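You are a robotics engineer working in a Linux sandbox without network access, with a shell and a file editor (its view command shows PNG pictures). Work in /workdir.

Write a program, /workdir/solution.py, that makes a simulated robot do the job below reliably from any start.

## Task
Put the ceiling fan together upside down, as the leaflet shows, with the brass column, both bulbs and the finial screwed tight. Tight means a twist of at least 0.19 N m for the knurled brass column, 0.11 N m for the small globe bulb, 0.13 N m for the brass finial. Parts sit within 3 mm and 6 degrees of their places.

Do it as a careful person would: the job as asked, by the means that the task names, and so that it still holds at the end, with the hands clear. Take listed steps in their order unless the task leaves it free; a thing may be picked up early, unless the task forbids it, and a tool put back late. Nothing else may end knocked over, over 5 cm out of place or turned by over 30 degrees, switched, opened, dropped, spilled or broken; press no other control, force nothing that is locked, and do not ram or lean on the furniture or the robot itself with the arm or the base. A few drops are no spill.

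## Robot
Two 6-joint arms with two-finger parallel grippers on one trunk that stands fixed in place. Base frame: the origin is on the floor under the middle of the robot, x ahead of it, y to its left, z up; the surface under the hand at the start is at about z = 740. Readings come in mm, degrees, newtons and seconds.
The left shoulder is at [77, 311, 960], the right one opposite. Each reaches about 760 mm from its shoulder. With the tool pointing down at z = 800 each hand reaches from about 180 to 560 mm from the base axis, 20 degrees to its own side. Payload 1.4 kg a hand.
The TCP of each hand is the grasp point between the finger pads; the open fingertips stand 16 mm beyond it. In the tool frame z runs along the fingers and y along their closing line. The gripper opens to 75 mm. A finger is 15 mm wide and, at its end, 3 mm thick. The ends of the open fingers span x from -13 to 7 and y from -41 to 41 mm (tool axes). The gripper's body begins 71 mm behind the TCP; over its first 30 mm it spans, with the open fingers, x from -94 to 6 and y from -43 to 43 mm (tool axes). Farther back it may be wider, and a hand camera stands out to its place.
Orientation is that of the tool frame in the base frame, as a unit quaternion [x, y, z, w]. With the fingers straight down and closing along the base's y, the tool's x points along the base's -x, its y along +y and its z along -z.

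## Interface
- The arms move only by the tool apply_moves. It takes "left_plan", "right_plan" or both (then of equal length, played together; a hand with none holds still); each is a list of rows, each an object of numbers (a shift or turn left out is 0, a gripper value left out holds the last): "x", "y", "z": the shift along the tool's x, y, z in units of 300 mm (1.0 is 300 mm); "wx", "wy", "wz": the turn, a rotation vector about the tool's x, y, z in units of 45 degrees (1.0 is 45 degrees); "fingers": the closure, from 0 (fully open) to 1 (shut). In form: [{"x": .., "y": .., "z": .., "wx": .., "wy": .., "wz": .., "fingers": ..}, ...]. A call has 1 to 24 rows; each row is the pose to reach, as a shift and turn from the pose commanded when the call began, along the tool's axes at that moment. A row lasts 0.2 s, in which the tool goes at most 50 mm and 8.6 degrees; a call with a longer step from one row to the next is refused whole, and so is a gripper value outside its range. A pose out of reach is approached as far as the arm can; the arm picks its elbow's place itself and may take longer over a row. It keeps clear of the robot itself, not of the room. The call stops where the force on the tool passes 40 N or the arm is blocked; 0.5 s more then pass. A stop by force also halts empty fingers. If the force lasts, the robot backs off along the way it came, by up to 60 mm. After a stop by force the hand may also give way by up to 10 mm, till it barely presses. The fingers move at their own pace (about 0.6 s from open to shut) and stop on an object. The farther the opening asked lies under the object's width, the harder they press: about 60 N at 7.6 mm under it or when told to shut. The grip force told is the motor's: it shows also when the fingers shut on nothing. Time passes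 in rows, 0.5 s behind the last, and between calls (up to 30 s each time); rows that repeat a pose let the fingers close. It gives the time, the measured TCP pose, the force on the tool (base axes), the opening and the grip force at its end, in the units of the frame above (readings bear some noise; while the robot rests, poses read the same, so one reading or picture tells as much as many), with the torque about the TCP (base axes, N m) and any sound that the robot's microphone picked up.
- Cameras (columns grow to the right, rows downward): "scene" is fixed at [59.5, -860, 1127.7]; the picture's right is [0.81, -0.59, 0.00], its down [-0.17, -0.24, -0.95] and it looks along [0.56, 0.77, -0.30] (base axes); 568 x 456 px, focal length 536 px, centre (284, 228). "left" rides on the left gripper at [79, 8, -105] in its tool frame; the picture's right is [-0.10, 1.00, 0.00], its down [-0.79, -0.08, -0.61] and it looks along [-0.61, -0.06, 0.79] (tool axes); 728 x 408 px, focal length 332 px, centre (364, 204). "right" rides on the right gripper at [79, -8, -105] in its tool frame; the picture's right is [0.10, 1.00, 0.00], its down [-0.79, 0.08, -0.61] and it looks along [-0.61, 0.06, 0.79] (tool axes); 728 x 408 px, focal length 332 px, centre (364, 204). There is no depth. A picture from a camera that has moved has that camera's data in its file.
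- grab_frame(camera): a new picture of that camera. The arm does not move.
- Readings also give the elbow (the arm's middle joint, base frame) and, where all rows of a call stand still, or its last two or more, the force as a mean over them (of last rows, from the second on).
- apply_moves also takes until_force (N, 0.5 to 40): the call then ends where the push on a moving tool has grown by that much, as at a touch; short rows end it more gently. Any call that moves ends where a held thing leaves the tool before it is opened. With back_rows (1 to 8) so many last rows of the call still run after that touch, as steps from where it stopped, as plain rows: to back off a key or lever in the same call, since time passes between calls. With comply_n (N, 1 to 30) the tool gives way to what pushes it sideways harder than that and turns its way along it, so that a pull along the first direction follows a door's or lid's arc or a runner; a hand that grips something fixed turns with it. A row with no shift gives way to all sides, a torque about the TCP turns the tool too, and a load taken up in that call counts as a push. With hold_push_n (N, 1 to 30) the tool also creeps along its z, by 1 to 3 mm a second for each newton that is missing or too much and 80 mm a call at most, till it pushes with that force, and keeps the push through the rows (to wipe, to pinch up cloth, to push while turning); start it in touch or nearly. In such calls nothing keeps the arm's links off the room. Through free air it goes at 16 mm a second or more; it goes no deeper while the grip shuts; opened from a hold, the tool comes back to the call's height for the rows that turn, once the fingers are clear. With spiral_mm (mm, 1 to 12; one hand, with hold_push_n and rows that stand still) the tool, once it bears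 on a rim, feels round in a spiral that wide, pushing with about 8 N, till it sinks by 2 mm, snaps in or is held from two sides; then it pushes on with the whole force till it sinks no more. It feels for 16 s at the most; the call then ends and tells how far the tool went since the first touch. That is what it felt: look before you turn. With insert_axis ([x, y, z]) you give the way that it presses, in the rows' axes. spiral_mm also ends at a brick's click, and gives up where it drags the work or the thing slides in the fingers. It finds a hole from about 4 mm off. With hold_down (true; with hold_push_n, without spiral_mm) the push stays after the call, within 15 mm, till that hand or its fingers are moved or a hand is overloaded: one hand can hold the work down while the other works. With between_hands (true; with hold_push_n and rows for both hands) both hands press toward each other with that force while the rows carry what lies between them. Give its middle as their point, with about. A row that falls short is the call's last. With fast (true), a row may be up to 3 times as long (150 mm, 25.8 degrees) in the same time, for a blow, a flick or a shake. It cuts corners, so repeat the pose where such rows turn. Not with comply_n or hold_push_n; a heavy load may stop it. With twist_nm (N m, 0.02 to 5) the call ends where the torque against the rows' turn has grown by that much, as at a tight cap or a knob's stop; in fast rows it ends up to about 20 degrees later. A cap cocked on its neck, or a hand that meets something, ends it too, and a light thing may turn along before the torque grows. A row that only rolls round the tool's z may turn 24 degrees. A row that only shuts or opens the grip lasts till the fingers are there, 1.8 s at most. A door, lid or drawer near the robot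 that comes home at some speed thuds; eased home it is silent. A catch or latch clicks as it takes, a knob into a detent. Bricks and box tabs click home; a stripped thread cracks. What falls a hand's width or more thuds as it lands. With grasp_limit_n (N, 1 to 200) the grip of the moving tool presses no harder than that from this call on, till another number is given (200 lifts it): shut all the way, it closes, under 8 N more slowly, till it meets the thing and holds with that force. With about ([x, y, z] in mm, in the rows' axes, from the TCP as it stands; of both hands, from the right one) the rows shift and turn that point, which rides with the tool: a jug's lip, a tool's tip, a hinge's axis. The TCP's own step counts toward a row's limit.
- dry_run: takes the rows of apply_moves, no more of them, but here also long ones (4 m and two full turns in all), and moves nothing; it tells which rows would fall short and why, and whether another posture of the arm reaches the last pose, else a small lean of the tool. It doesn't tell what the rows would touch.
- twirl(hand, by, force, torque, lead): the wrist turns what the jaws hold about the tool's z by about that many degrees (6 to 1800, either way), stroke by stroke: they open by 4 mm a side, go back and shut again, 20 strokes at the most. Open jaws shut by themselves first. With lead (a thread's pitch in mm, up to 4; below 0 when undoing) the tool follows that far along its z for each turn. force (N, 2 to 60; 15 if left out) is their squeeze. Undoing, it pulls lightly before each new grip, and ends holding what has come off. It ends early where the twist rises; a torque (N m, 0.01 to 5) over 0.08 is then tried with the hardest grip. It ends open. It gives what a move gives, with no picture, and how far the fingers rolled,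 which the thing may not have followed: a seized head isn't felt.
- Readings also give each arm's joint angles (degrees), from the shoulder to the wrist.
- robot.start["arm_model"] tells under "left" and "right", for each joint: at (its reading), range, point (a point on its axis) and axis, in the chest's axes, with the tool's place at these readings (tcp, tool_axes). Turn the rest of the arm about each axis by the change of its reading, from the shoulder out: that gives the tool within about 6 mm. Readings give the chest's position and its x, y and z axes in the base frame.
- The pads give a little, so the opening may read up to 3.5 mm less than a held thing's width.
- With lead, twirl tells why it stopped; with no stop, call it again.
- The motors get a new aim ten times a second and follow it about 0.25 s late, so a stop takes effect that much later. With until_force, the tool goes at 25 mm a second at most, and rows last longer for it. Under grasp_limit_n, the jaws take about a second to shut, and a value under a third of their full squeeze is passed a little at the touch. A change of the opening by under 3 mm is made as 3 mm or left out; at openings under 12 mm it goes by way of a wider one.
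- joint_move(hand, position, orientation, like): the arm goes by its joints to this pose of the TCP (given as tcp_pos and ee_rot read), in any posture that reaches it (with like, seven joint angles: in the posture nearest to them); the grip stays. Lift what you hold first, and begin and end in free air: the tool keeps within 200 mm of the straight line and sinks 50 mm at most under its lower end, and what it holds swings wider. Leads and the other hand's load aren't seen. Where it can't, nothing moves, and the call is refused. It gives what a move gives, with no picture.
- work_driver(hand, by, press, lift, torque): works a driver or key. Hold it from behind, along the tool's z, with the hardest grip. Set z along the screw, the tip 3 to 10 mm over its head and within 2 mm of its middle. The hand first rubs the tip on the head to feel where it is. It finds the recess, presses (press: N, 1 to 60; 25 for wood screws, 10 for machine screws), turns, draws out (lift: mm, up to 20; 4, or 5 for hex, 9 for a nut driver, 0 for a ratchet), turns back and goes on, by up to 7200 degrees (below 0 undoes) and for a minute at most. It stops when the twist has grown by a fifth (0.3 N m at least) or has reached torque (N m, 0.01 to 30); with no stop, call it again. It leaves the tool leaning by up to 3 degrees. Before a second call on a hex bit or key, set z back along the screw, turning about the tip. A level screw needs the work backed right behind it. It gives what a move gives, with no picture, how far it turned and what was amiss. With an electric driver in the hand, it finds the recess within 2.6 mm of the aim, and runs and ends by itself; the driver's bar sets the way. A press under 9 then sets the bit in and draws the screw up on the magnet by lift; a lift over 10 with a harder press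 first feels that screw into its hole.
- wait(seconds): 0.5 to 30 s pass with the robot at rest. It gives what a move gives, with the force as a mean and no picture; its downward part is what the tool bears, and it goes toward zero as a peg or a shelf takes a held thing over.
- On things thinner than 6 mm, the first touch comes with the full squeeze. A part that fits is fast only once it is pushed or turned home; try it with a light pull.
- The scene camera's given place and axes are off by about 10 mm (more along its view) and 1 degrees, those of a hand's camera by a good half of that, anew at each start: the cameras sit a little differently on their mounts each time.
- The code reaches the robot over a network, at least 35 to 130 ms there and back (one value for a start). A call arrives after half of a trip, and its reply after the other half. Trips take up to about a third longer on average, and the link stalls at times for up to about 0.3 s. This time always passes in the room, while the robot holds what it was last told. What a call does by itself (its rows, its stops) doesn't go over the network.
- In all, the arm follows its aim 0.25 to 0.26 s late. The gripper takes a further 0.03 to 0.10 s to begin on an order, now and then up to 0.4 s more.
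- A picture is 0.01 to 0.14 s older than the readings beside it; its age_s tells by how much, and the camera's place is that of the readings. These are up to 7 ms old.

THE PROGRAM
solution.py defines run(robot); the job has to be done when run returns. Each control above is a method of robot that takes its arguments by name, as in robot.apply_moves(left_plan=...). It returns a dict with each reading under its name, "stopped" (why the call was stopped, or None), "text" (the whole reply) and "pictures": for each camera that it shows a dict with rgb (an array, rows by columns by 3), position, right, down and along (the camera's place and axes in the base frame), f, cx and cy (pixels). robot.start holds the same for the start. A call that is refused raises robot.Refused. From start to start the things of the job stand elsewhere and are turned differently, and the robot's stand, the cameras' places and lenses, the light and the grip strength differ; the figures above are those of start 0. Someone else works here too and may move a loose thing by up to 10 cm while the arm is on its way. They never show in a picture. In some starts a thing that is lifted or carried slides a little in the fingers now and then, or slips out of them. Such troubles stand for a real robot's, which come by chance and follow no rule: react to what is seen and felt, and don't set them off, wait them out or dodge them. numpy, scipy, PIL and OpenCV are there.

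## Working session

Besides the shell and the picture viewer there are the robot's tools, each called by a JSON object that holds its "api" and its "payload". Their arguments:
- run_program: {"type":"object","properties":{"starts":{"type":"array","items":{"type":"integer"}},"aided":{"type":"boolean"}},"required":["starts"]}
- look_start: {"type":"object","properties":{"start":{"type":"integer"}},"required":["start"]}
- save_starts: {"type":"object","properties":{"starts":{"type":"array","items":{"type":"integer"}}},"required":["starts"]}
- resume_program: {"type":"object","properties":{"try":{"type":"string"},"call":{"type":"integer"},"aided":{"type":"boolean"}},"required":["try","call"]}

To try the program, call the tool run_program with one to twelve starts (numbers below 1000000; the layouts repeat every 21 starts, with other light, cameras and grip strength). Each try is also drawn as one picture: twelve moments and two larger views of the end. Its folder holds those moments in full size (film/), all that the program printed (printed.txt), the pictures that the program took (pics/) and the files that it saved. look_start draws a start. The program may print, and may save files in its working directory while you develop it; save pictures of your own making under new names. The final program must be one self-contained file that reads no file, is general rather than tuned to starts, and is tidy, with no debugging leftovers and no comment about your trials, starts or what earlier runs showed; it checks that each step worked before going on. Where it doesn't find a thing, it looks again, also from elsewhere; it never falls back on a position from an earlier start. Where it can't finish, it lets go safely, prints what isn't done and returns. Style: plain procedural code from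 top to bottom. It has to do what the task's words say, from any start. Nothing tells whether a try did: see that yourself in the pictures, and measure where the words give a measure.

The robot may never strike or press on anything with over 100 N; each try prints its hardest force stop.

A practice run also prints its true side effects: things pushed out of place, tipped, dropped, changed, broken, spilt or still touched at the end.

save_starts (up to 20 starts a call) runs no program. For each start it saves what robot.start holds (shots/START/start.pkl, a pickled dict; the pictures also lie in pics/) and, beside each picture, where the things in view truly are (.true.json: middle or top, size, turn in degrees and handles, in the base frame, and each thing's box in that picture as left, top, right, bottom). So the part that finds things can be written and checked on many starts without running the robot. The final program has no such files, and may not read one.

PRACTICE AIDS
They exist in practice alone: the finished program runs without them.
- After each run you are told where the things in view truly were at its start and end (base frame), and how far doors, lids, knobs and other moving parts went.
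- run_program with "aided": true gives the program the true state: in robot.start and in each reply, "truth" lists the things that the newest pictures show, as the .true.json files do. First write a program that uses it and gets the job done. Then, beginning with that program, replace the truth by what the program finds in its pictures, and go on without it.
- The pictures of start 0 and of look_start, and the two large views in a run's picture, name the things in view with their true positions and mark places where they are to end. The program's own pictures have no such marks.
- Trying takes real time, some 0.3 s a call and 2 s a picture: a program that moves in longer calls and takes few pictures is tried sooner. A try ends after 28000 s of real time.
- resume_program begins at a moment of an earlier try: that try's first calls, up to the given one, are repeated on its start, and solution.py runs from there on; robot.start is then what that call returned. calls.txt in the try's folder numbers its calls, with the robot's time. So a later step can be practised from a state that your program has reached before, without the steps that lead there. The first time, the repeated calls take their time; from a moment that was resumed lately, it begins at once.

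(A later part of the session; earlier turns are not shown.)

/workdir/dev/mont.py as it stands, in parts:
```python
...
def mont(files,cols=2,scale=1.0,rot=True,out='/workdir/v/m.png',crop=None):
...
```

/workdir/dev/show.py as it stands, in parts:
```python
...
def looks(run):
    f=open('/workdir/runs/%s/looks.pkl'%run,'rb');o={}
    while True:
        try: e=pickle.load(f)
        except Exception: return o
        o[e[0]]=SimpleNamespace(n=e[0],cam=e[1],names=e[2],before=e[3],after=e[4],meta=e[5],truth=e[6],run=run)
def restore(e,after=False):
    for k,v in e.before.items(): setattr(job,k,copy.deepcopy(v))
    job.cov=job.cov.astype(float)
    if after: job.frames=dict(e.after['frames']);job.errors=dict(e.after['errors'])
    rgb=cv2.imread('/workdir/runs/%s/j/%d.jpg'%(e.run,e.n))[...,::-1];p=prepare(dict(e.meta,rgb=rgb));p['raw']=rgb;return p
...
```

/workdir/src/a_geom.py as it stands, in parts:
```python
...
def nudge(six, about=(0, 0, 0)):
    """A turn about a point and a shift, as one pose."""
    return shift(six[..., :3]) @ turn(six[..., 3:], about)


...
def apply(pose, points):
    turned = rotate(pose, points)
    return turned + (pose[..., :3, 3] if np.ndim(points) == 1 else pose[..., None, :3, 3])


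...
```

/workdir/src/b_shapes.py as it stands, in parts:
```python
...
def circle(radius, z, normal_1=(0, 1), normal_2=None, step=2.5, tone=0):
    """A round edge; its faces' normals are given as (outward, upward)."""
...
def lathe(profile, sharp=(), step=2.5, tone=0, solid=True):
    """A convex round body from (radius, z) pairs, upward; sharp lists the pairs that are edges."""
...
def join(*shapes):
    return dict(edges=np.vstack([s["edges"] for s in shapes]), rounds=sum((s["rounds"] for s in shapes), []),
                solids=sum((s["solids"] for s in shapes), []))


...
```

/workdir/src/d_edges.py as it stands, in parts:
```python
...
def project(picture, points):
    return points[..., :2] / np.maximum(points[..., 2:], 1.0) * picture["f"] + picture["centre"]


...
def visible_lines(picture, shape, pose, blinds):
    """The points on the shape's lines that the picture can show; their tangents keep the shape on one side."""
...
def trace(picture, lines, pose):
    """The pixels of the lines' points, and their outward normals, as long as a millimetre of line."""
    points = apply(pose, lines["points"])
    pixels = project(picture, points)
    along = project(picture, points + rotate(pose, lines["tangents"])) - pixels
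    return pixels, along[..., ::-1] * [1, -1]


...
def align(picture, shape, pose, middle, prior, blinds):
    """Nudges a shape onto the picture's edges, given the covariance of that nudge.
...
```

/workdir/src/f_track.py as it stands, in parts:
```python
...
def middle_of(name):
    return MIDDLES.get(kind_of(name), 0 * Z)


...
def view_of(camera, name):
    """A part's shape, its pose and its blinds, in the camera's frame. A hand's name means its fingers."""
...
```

```bash
cd /workdir/dev; cat show.py zoom.py; python - <<'E'
from show import *
L=looks('016_start51')
for n in (96,97,98,99,100,101,102,129,130,131,132):
    e=L[n]; print(n,[(t['centre'],t['yaw']) for t in e.truth if 'finial' in t['name'] or 'column' in t['name']])
E
python zoom.py 016_start51 "-97,97,-99,99,-101,101,-132,132" finial 35 380 4
```

```text
"""show.py run look-numbers [scale] [cols] [crop]; a negative number draws no lines"""
from lib import *
import copy
def looks(run):
    f=open('/workdir/runs/%s/looks.pkl'%run,'rb');o={}
    while True:
        try: e=pickle.load(f)
        except Exception: return o
        o[e[0]]=SimpleNamespace(n=e[0],cam=e[1],names=e[2],before=e[3],after=e[4],meta=e[5],truth=e[6],run=run)
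def restore(e,after=False):
    for k,v in e.before.items(): setattr(job,k,copy.deepcopy(v))
    job.cov=job.cov.astype(float)
    if after: job.frames=dict(e.after['frames']);job.errors=dict(e.after['errors'])
    rgb=cv2.imread('/workdir/runs/%s/j/%d.jpg'%(e.run,e.n))[...,::-1];p=prepare(dict(e.meta,rgb=rgb));p['raw']=rgb;return p
if __name__=='__main__':
    L=looks(sys.argv[1]);ims=[];a=sys.argv[3:];s=float(a[0]) if a else .7;crop=eval(a[2]) if len(a)>2 else None
    for n in eval('['+sys.argv[2]+']'):
        e=L[abs(n)];p=restore(e,True);ims.append(draw(p,e.cam,[x for x in e.names if x in job.frames] if n>0 else [],s=s,crop=crop,label='%d %s'%(n,e.cam)))
    mont(ims,int(a[1]) if len(a)>1 else 2,1,rot=False)
"""zoom.py run looks name [half-size px] [scale] [cols]: crops round a part's tip; negative look = no lines"""
from show import *
L=looks(sys.argv[1]);name=sys.argv[3];a=sys.argv[4:];ims=[]
for n in eval('['+sys.argv[2]+']'):
    e=L[abs(n)];p=restore(e,True)
    if name not in job.frames: p=restore(e,False)
    c=apply(inv(pose_of_frame(e.cam+' camera'))@pose_of_frame(name),SEATS[kind_of(name)].tip+5*Z if kind_of(name) in SEATS else middle_of(name))
    h=max(20,int(float(a[0]) if a else 35)*p['f']/c[2]);u,v=np.array([727,407])-project(p,c);W=int(a[1]) if len(a)>1 else 280;s=W/2/h
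    im=draw(p,e.cam,[x for x in dict.fromkeys(e.names) if x in job.frames] if n>0 else [],s=s)
    im=cv2.getRectSubPix(im,(W,W),(float(u*s),float(v*s)));cv2.putText(im,'%d %s'%(n,e.cam),(3,14),0,.5,(0,255,255),1);ims.append(im)
mont(ims,int(a[2]) if len(a)>2 else 4,1,rot=False)
96 [([565.0, -50.0, 960.0], -103.0), ([565.0, -50.0, 1020.0], 172.0)]
97 [([565.0, -50.0, 960.0], -103.0), ([565.0, -50.0, 1020.0], 172.0)]
98 [([565.0, -50.0, 960.0], -103.0), ([565.0, -50.0, 1020.0], 172.0)]
99 [([565.0, -50.0, 960.0], -103.0), ([565.0, -50.0, 1020.0], 172.0)]
100 [([565.0, -50.0, 960.0], -103.0), ([565.0, -50.0, 1020.0], -79.0)]
101 [([565.0, -50.0, 960.0], -103.0), ([565.0, -50.0, 1019.0], 47.0)]
102 [([565.0, -50.0, 960.0], -103.0), ([565.0, -50.0, 1019.0], 47.0)]
129 [([564.0, -50.0, 960.0], -103.0), ([564.0, -50.0, 1019.0], 14.0)]
130 [([564.0, -50.0, 960.0], -103.0), ([564.0, -50.0, 1019.0], 14.0)]
131 [([564.0, -50.0, 960.0], -103.0), ([564.0, -50.0, 1018.0], 133.0)]
132 [([564.0, -50.0, 960.0], -103.0), ([564.0, -50.0, 1018.0], -89.0)]
```

View /workdir/v/m.png

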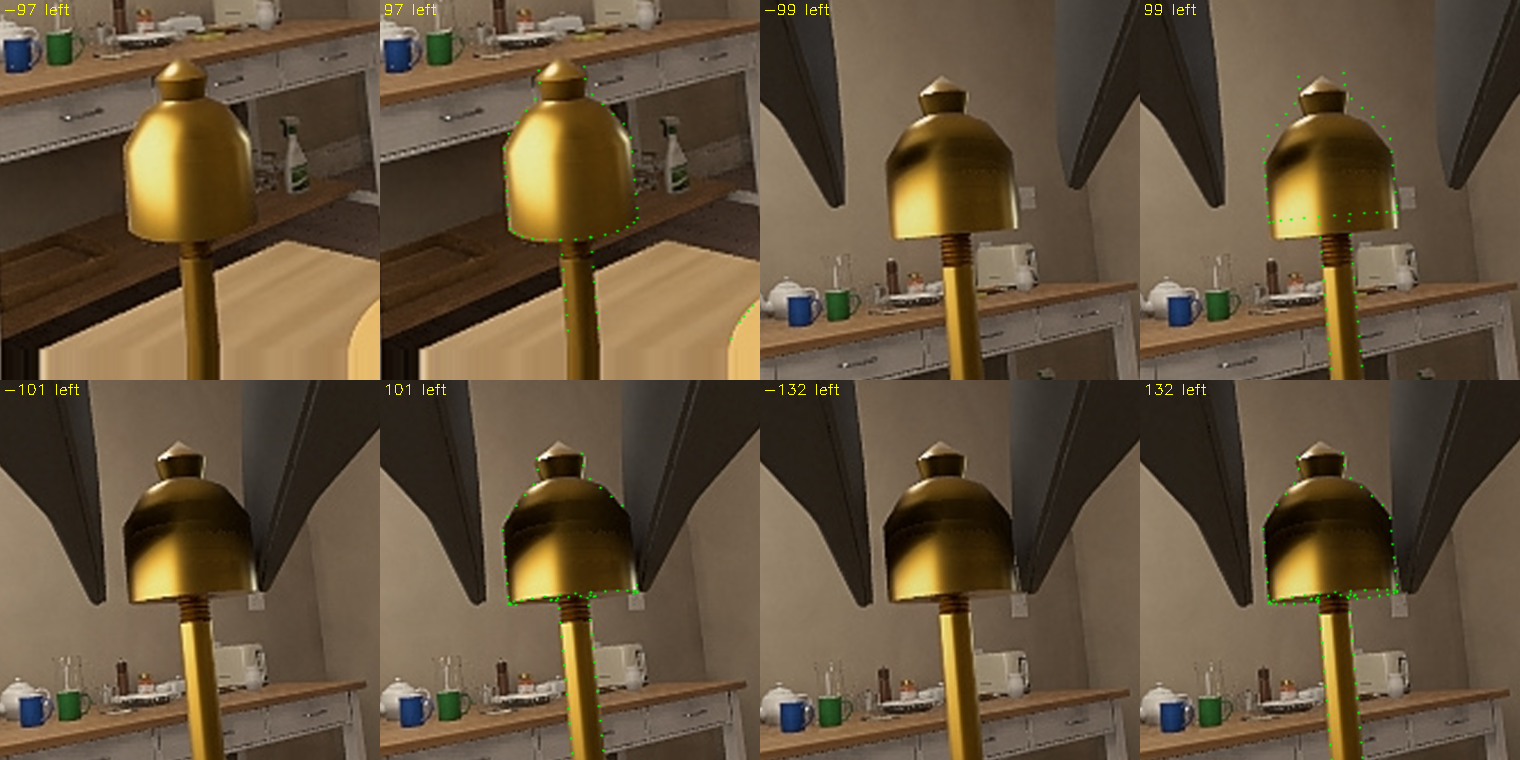

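```bash
cd /workdir/dev; cat > fin.py <<'E'
from show import *
from scipy.optimize import minimize
L=looks('016_start51');ns=[96,97,99,101,132,93,94]
def model(q):
    r,z1,r2,z2,r3,z3,r4,z4=q
    return join(lathe([(r,0),(r,z1),(r2,z2),(r3,z3)],sharp=(0,),step=2),circle(4.15,0,(0,-1)),lathe([(r3,z3+.3),(r4,z4),(0.8,28.6)],step=2))
data=[]
SHAPES['finial']=model([12,13.4,8.5,19.5,3.5,22.3,4.5,26])
for n in ns:
    e=L[n];p=restore(e,True);sh,pose,bl=view_of(e.cam,'finial');m=apply(pose,middle_of('finial'))
    six,_,am,share=align(p,sh,pose,m,np.diag([3,3,3,2,2,2])**2.,bl);data.append((p,nudge(six,m)@pose,bl));print(n,am,share,six)
def cost(q):
    sh=model(q);t=0
    for p,pose,bl in data:
        m=apply(pose,middle_of('finial'));six,_,am,share=align(p,sh,pose,m,np.diag([.15,.15,.15,.3,.3,.3])**2.,bl);t+=share
    return -t/len(data)
q=np.array([12,13.4,8.5,19.5,3.5,22.3,4.5,26]);best=cost(q);print(best)
for st in (.8,.4,.4,.2):
    for i in range(1,8):
        for s in (1,-1):
            while True:
                r=q.copy();r[i]+=s*st;c=cost(r)
                if c<best-1e-4: q,best=r,c
                else: break
    print(q,best)
SHAPES['finial']=model(q);ims=[]
for (p,pose,bl),n in zip(data,ns):
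    m=apply(pose,middle_of('finial'));six,_,am,share=align(p,SHAPES['finial'],pose,m,np.diag([1,1,2,2,2,2])**2.,bl);pose=nudge(six,m)@pose;print(n,am,share,six)
    l=visible_lines(p,SHAPES['finial'],pose,bl);px,_=trace(p,l,pose);c=project(p,apply(pose,14*Z));s=380/(44*p['f']/m[2])
    im=cv2.resize(np.ascontiguousarray(p['raw'][...,::-1]),None,fx=s,fy=s,interpolation=cv2.INTER_CUBIC)
    for u in px: cv2.circle(im,tuple(int(v) for v in (u+.5)*s-.5),1,(0,255,0),-1)
    ims.append(cv2.getRectSubPix(im,(380,380),tuple(float(v) for v in (c+.5)*s))[::-1,::-1].copy())
mont(ims,4,1,rot=False)
E
timeout 500 python fin.py
```

```text
96 46.84585216955982 0.6520420663685723 [-0.12  0.48 -0.37 -1.4  -0.11 -0.13]
97 46.85095345481504 0.601011418377554 [-0.05 -1.23  2.05 -0.02 -0.04  0.26]
99 46.51350231701517 0.6240648825015117 [-0.3  -3.14  1.62 -0.66  0.14 -0.54]
101 39.64086334873443 0.6713442441696518 [-0.07 -0.1   1.35 -0.3   0.17 -0.82]
132 58.32931681508419 0.5603971041551176 [-0.03 -0.07  1.08 -0.2   0.08 -0.38]
93 14.15330158691857 0.7024613452265246 [ 0.24 -2.72 -0.7  -0.31  0.02 -0.1 ]
94 53.58180328116447 0.5393322513509224 [-0.45  0.29 -2.08 -1.15 -0.07 -0.13]
-0.6263751458210444
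[12.  13.4  8.5 19.5  3.5 22.3  4.5 26. ] -0.6263751458210444
[12.  13.4  8.5 19.5  3.9 22.3  4.5 26.8] -0.6307203470918646
[12.  13.8  8.5 19.5  3.9 22.3  4.9 26.8] -0.6383130784476231
[12.  14.   8.5 19.7  3.9 22.3  4.9 26.8] -0.6428701112845082
96 46.91472226085295 0.6887430041723862 [ 0.01 -0.11 -0.05 -0.03  0.01 -0.07]
97 46.50126767463671 0.6273264629399916 [-0.   -0.23  0.22  0.14 -0.03  0.13]
99 46.48556452377726 0.6512116135004133 [-0.05 -0.06 -0.04 -0.24  0.06 -0.27]
101 39.60947301540603 0.6988522533035656 [ 0.04 -0.07 -0.14 -0.16  0.02 -0.02]
132 58.25181996548386 0.5665722833543497 [ 0.05 -0.06 -0.22 -0.08  0.02 -0.04]
93 14.383793405641722 0.7072429106663238 [ 0.02 -0.07 -0.   -0.18  0.01 -0.08]
94 54.7686140243464 0.5181222477710579 [-0.03 -0.04 -0.97  0.06 -0.01  0.05]
```

View /workdir/v/m.png

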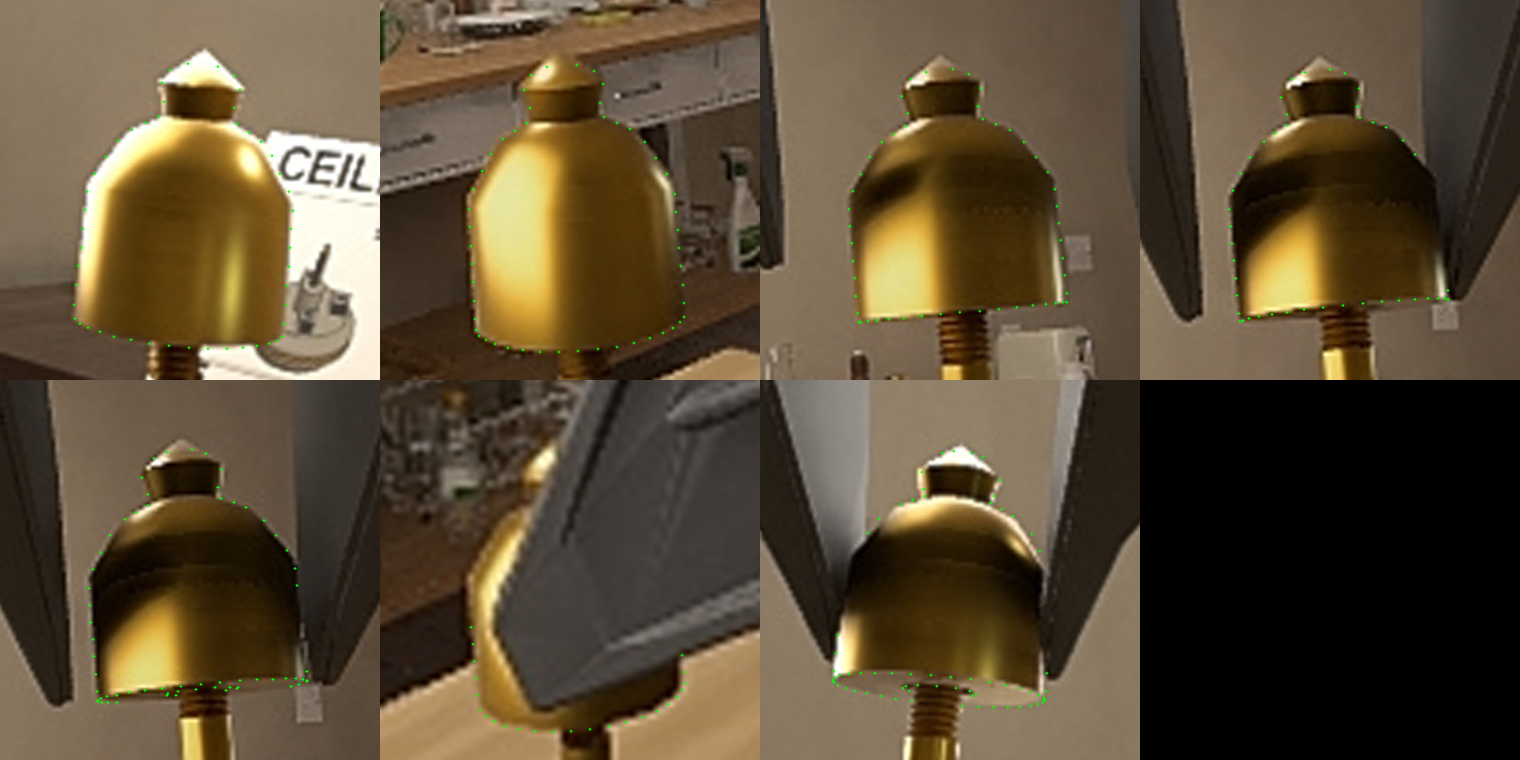

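```bash
cd /workdir; for r in runs/016_*; do echo "== $r"; grep -v -E '^ *[0-9.]+ +#' $r/trace.txt | grep -B5 -A1 "= start_thread" | grep -E "sink|swing|start_thread|let_go|look_twice" | sed -E 's/ o[0-9.]+ g[0-9]+//; s/motor\[[^]]*\] y[-0-9]* t[0-9]*//; s/ M\[[^]]*\]//' | cut -c1-125; done 2>&1 | head -120
```

```text
== runs/016_start43
  83.8   = sink [-0.8 0.6 9.3 0.8 0.4 0] F[-4.4 3.1 1.7]
  85.5   = sink [-1.2 0 9.4 0.7 0.5 0] F[-2.1 1.9 0.8]
  85.5   = look_twice [-0.2 0.6 9.5 0.6 0.2 0] F[-2.1 1.9 0.8]
  87.9  = sink [0.2 1.1 10.5 0.5 0.2 0] F[2 0.7 -1.6]
  89.7  = start_thread [-0.6 0.9 9.3 0.5 0.3 0] F[-2.1 1.5 -2.5]
  93.2  = let_go [-0.3 0.3 9.8 0.3 0.5 0] F[2.3 -1.2 0.3]  column[563 -44 969] y-82 t0
== runs/016_start44
== runs/016_start47
  73.0   = sink [0.5 0.5 9.6 0.2 -0.1 0] F[-1 0.5 1.1]
  74.8   = sink [0.5 0.3 9.6 0.3 -0.1 0] F[-1.5 0.4 0.3]
  74.8   = look_twice [0.2 0.4 9.5 0.3 0.1 0] F[-1.5 0.4 0.3]
  77.2  = sink [-0.5 -0.3 10.6 0.3 0.1 0] F[1.3 0.4 -0.9]
  79.0  = start_thread [-0.2 0.5 9.9 0.3 0.2 0] F[-0.2 0.2 -1.2]
  82.6  = let_go [-0.1 0.6 10.2 0.4 0.7 0] F[0.4 0.2 0.5]  column[563 -47 969] y-81 t0
== runs/016_start48
== runs/016_start49
  73.0   = sink [-0.6 0 9.1 0.1 0.5 0] F[-4.7 2.6 -0.2]
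  74.8   = sink [-0.7 0.4 9 0.1 0.6 0] F[-4.4 3.3 -2]
  74.8   = look_twice [-0.3 0.4 9.3 0.1 0.4 0] F[-4.4 3.3 -2]
  77.2  = sink [-0.1 0.9 10.7 0.1 0.4 0] F[0 -0.1 -2]
  79.0  = start_thread [-0.2 0.6 10.1 0.1 0.3 0] F[1.7 0.1 -1.9]
  82.5  = let_go [-0.4 0.2 10.2 0.4 0.6 0] F[0.4 -0.7 0.8]  column[565 -50 969] y-81 t0
 356.4   = sink [1 -0.7 9.9 -0.1 0.2 0] F[-1 0.1 0]
 356.4   = look_twice [0.4 -0.7 9 -0.1 0.3 0] F[-1 0.1 0]
 358.9  = sink [0.2 -1.1 9.9 -0.1 0.2 0] F[-0.9 0 -2.1]
 360.8  = start_thread [0.1 -0.4 9.1 -0.1 0.3 0] F[0.3 0.4 -1.6]
== runs/016_start50
 228.2   = sink [-0.4 -0.1 4.7 0 0.2 0] F[-1 0.1 0.7]
 228.2   = look_twice [-0.2 -0.4 4.4 -0.2 0.1 0] F[-1 0.1 0.7]
 230.7  = sink [0 -0.8 5.4 -0.2 0.1 0] F[0.5 -0.2 -0.9]
 232.5  = start_thread [-0.5 0 4.5 -0.3 0 0] F[0.1 -0.6 -1.1]
 236.0  = let_go [-0.5 0 3.5 0.1 0 0] F[0.3 -0.2 -0.3]  bulb[482 -225 761] y151 t74 bulb[517 33 928] y-128 t0
 400.6   = sink [-0.5 -0.8 3.7 -0.2 0.7 0] F[-1.2 0.8 0]
 400.6   = look_twice [-0.5 -0.2 3.8 -0.1 0.9 0] F[-1.2 0.8 0]
 403.1  = sink [-0.4 0.2 5.1 0 0.8 0] F[0 1.4 -1.3]
 405.0  = start_thread [-0.6 0.2 3.8 -0.1 0.9 0] F[-0.2 -0.1 -0.6]
 408.6  = let_go [0.1 0.4 4 0.2 0.1 0] F[0.4 0.2 0.2]  bulb[520 -62 928] y-144 t0 bulb[517 32 922] y54 t0
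== runs/016_start51
  70.0   = sink [-1.3 0.4 9.1 0.7 0.8 0] F[-5.5 2.6 1.4]
  71.7   = sink [-1.8 0 9.2 0.7 0.8 0] F[-1.7 1.5 1.1]
  71.7   = look_twice [-0.6 0.4 9.4 0.4 0.3 0] F[-1.7 1.5 1.1]
  74.1  = sink [-0.6 0.4 10.2 0.3 0.2 0] F[2.2 -1.6 -1]
  76.0  = start_thread [-0.6 0.3 9.6 0.3 0.4 0] F[-0.9 1.1 -2.2]
  79.5  = let_go [-0.5 0.2 9.8 0.4 0.6 0] F[3.2 -2 0.9]  column[565 -50 969] y-81 t0
 345.0   = sink [0 0.5 10.4 -0.1 -0.3 0] F[-1.8 -0.8 -0.2]
 349.8   = look_twice [-0.6 0.1 6.2 -0.3 0.2 0] F[-1.5 -1.2 0.8]
 352.4  = sink [-0.9 0.2 7.3 -0.3 0 0] F[1.4 0.8 -1]
 354.2  = start_thread [-0.5 -0.3 6.9 -0.2 -0.1 0] F[1.2 0.4 -0.5]
 357.8  = let_go [-0.1 0.3 6.6 0.1 -0.3 0] F[0.8 0.1 0.7]  finial[565 -50 1020] y172 t0
== runs/016_start53
== runs/016_start54
 200.4   = sink [0.1 -0.1 6.3 -0.6 0.7 0] F[-0.9 0 0.3]
 202.2   = sink [0.3 -0.4 6.1 -0.6 0.7 0] F[-0.3 0 -0.7]
 202.2   = look_twice [-1.1 0.4 5 1.7 0.3 0] F[-0.3 0 -0.7]
 204.6  = sink [-0.6 0.1 6.1 1.8 0.2 0] F[1.7 0.7 -1.4]
 206.5  = start_thread [-1.3 0.9 5.5 1.8 0.2 0] F[0.5 0 -0.4]
 210.1  = let_go [-0.5 -0.5 4.2 -0.3 -0.4 0] F[0.3 -0.2 -0.9]  bulb[407 -213 761] y-128 t74 bulb[512 48 928] y-126 t0
 429.2   = sink [0.7 1.1 8.7 0.4 0.2 0] F[-0.8 -1.1 -0.4]
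 429.2   = look_twice [-1.4 0 7 1.2 -1.4 0] F[-0.8 -1.1 -0.4]
 431.9  = sink [-1.1 0.3 10.6 1.4 -1.8 0] F[0.5 1 -0.8]
 436.6  = swing -15 yaw 17.3 [-3.8 0.7 3.3 0.8 -1 0] F[2.2 1.7 1.3]
 438.5  = sink [-3.2 0.7 5.3 0.9 -1.2 0] F[1.5 -0.1 -1.9]
 440.5  = start_thread [-4 0.5 3.2 0.7 -0.9 0] F[-0.1 0.6 -1.2]
 444.1  = let_go [-1.1 0.8 4.2 -0.4 -0.2 0] F[-0.5 0 -1.3]  bulb[512 -46 928] y-152 t0 bulb[517 48 922] y55 t0
== runs/016_start55
  68.8   = sink [0.6 0.8 9.2 0.1 -0.1 0] F[-2.2 2.1 -0.7]
  68.8   = look_twice [0.2 0.3 9.5 0 -0.1 0] F[-2.2 2.1 -0.7]
  71.2  = sink [0.6 0.4 13 -0.2 -0.3 0] F[1.8 -0.8 -0.8]
  75.6  = swing -15 yaw -49.7 [-0.5 2.1 8.4 0.4 0.5 0] F[-1.9 0.1 0.3]
  77.6  = sink [0.3 1.7 10.2 0.2 0.3 0] F[1 -1 -0.2]
  79.5  = start_thread [-0.4 1.4 9.8 0.3 0.4 0] F[-1.2 0.9 -1.7]
  83.1  = let_go [-0.2 0.7 10.2 0.7 0.7 0] F[0 -0.4 0.3]  column[565 -50 969] y-96 t0
 314.8   = sink [0.8 0.6 8.8 0 0 0] F[-1.2 -0.2 0]
 314.8   = look_twice [0.6 0.4 8.8 0 0.1 0] F[-1.2 -0.2 0]
 317.1  = sink [0.6 0.4 11.2 0.1 -0.1 0] F[0.5 0.4 -0.4]
 319.0  = start_thread [0.4 -0.2 10.4 0.1 0 0] F[0 -0.2 0]
== runs/016_start56
== runs/016_start59
 283.8   = sink [-0.6 -0.1 4.2 0.1 0.5 0] F[-0.8 -0.4 -1.2]
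 283.8   = look_twice [-0.5 -0.2 4.1 0.1 0.5 0] F[-0.8 -0.4 -1.2]
 286.4  = sink [-0.9 0.2 4.7 0.1 0.5 0] F[0.6 0.4 -1.7]
 288.4  = start_thread [-0.6 -0.4 4.2 0.1 0.6 0] F[0.2 -0.1 -1.1]
 292.2  = let_go [0.1 0.2 3.9 0.2 0 0] F[-0.2 0.1 -2]  bulb[459 -225 761] y158 t74 bulb[514 47 928] y-145 t0
 496.2   = sink [-0.3 0.1 7.8 -0.1 0 0] F[-2.3 -1.4 0.9]
 496.2   = look_twice [-0.1 -0.1 8 0 -0.1 0] F[-2.3 -1.4 0.9]
 498.8  = sink [0.5 -0.5 13.7 0.4 -0.7 0] F[0.1 -0.2 -0.5]
 503.7  = swing -15 yaw 16.3 [-3.2 -2.2 3.5 -0.7 0.9 0] F[0.4 0.7 1.8]
 505.7  = sink [-3 -1.5 5.2 -0.5 0.7 0] F[-0.2 0.2 -0.9]
 507.6  = start_thread [-2.7 -0.4 6.1 -0.6 0.6 0] F[0.2 0 -0.3]
 511.4  = let_go [0.4 0.3 4.4 -0.3 0 0] F[0.2 -0.4 0.3]  bulb[515 -47 928] y-143 t0 bulb[515 47 922] y35 t0
```

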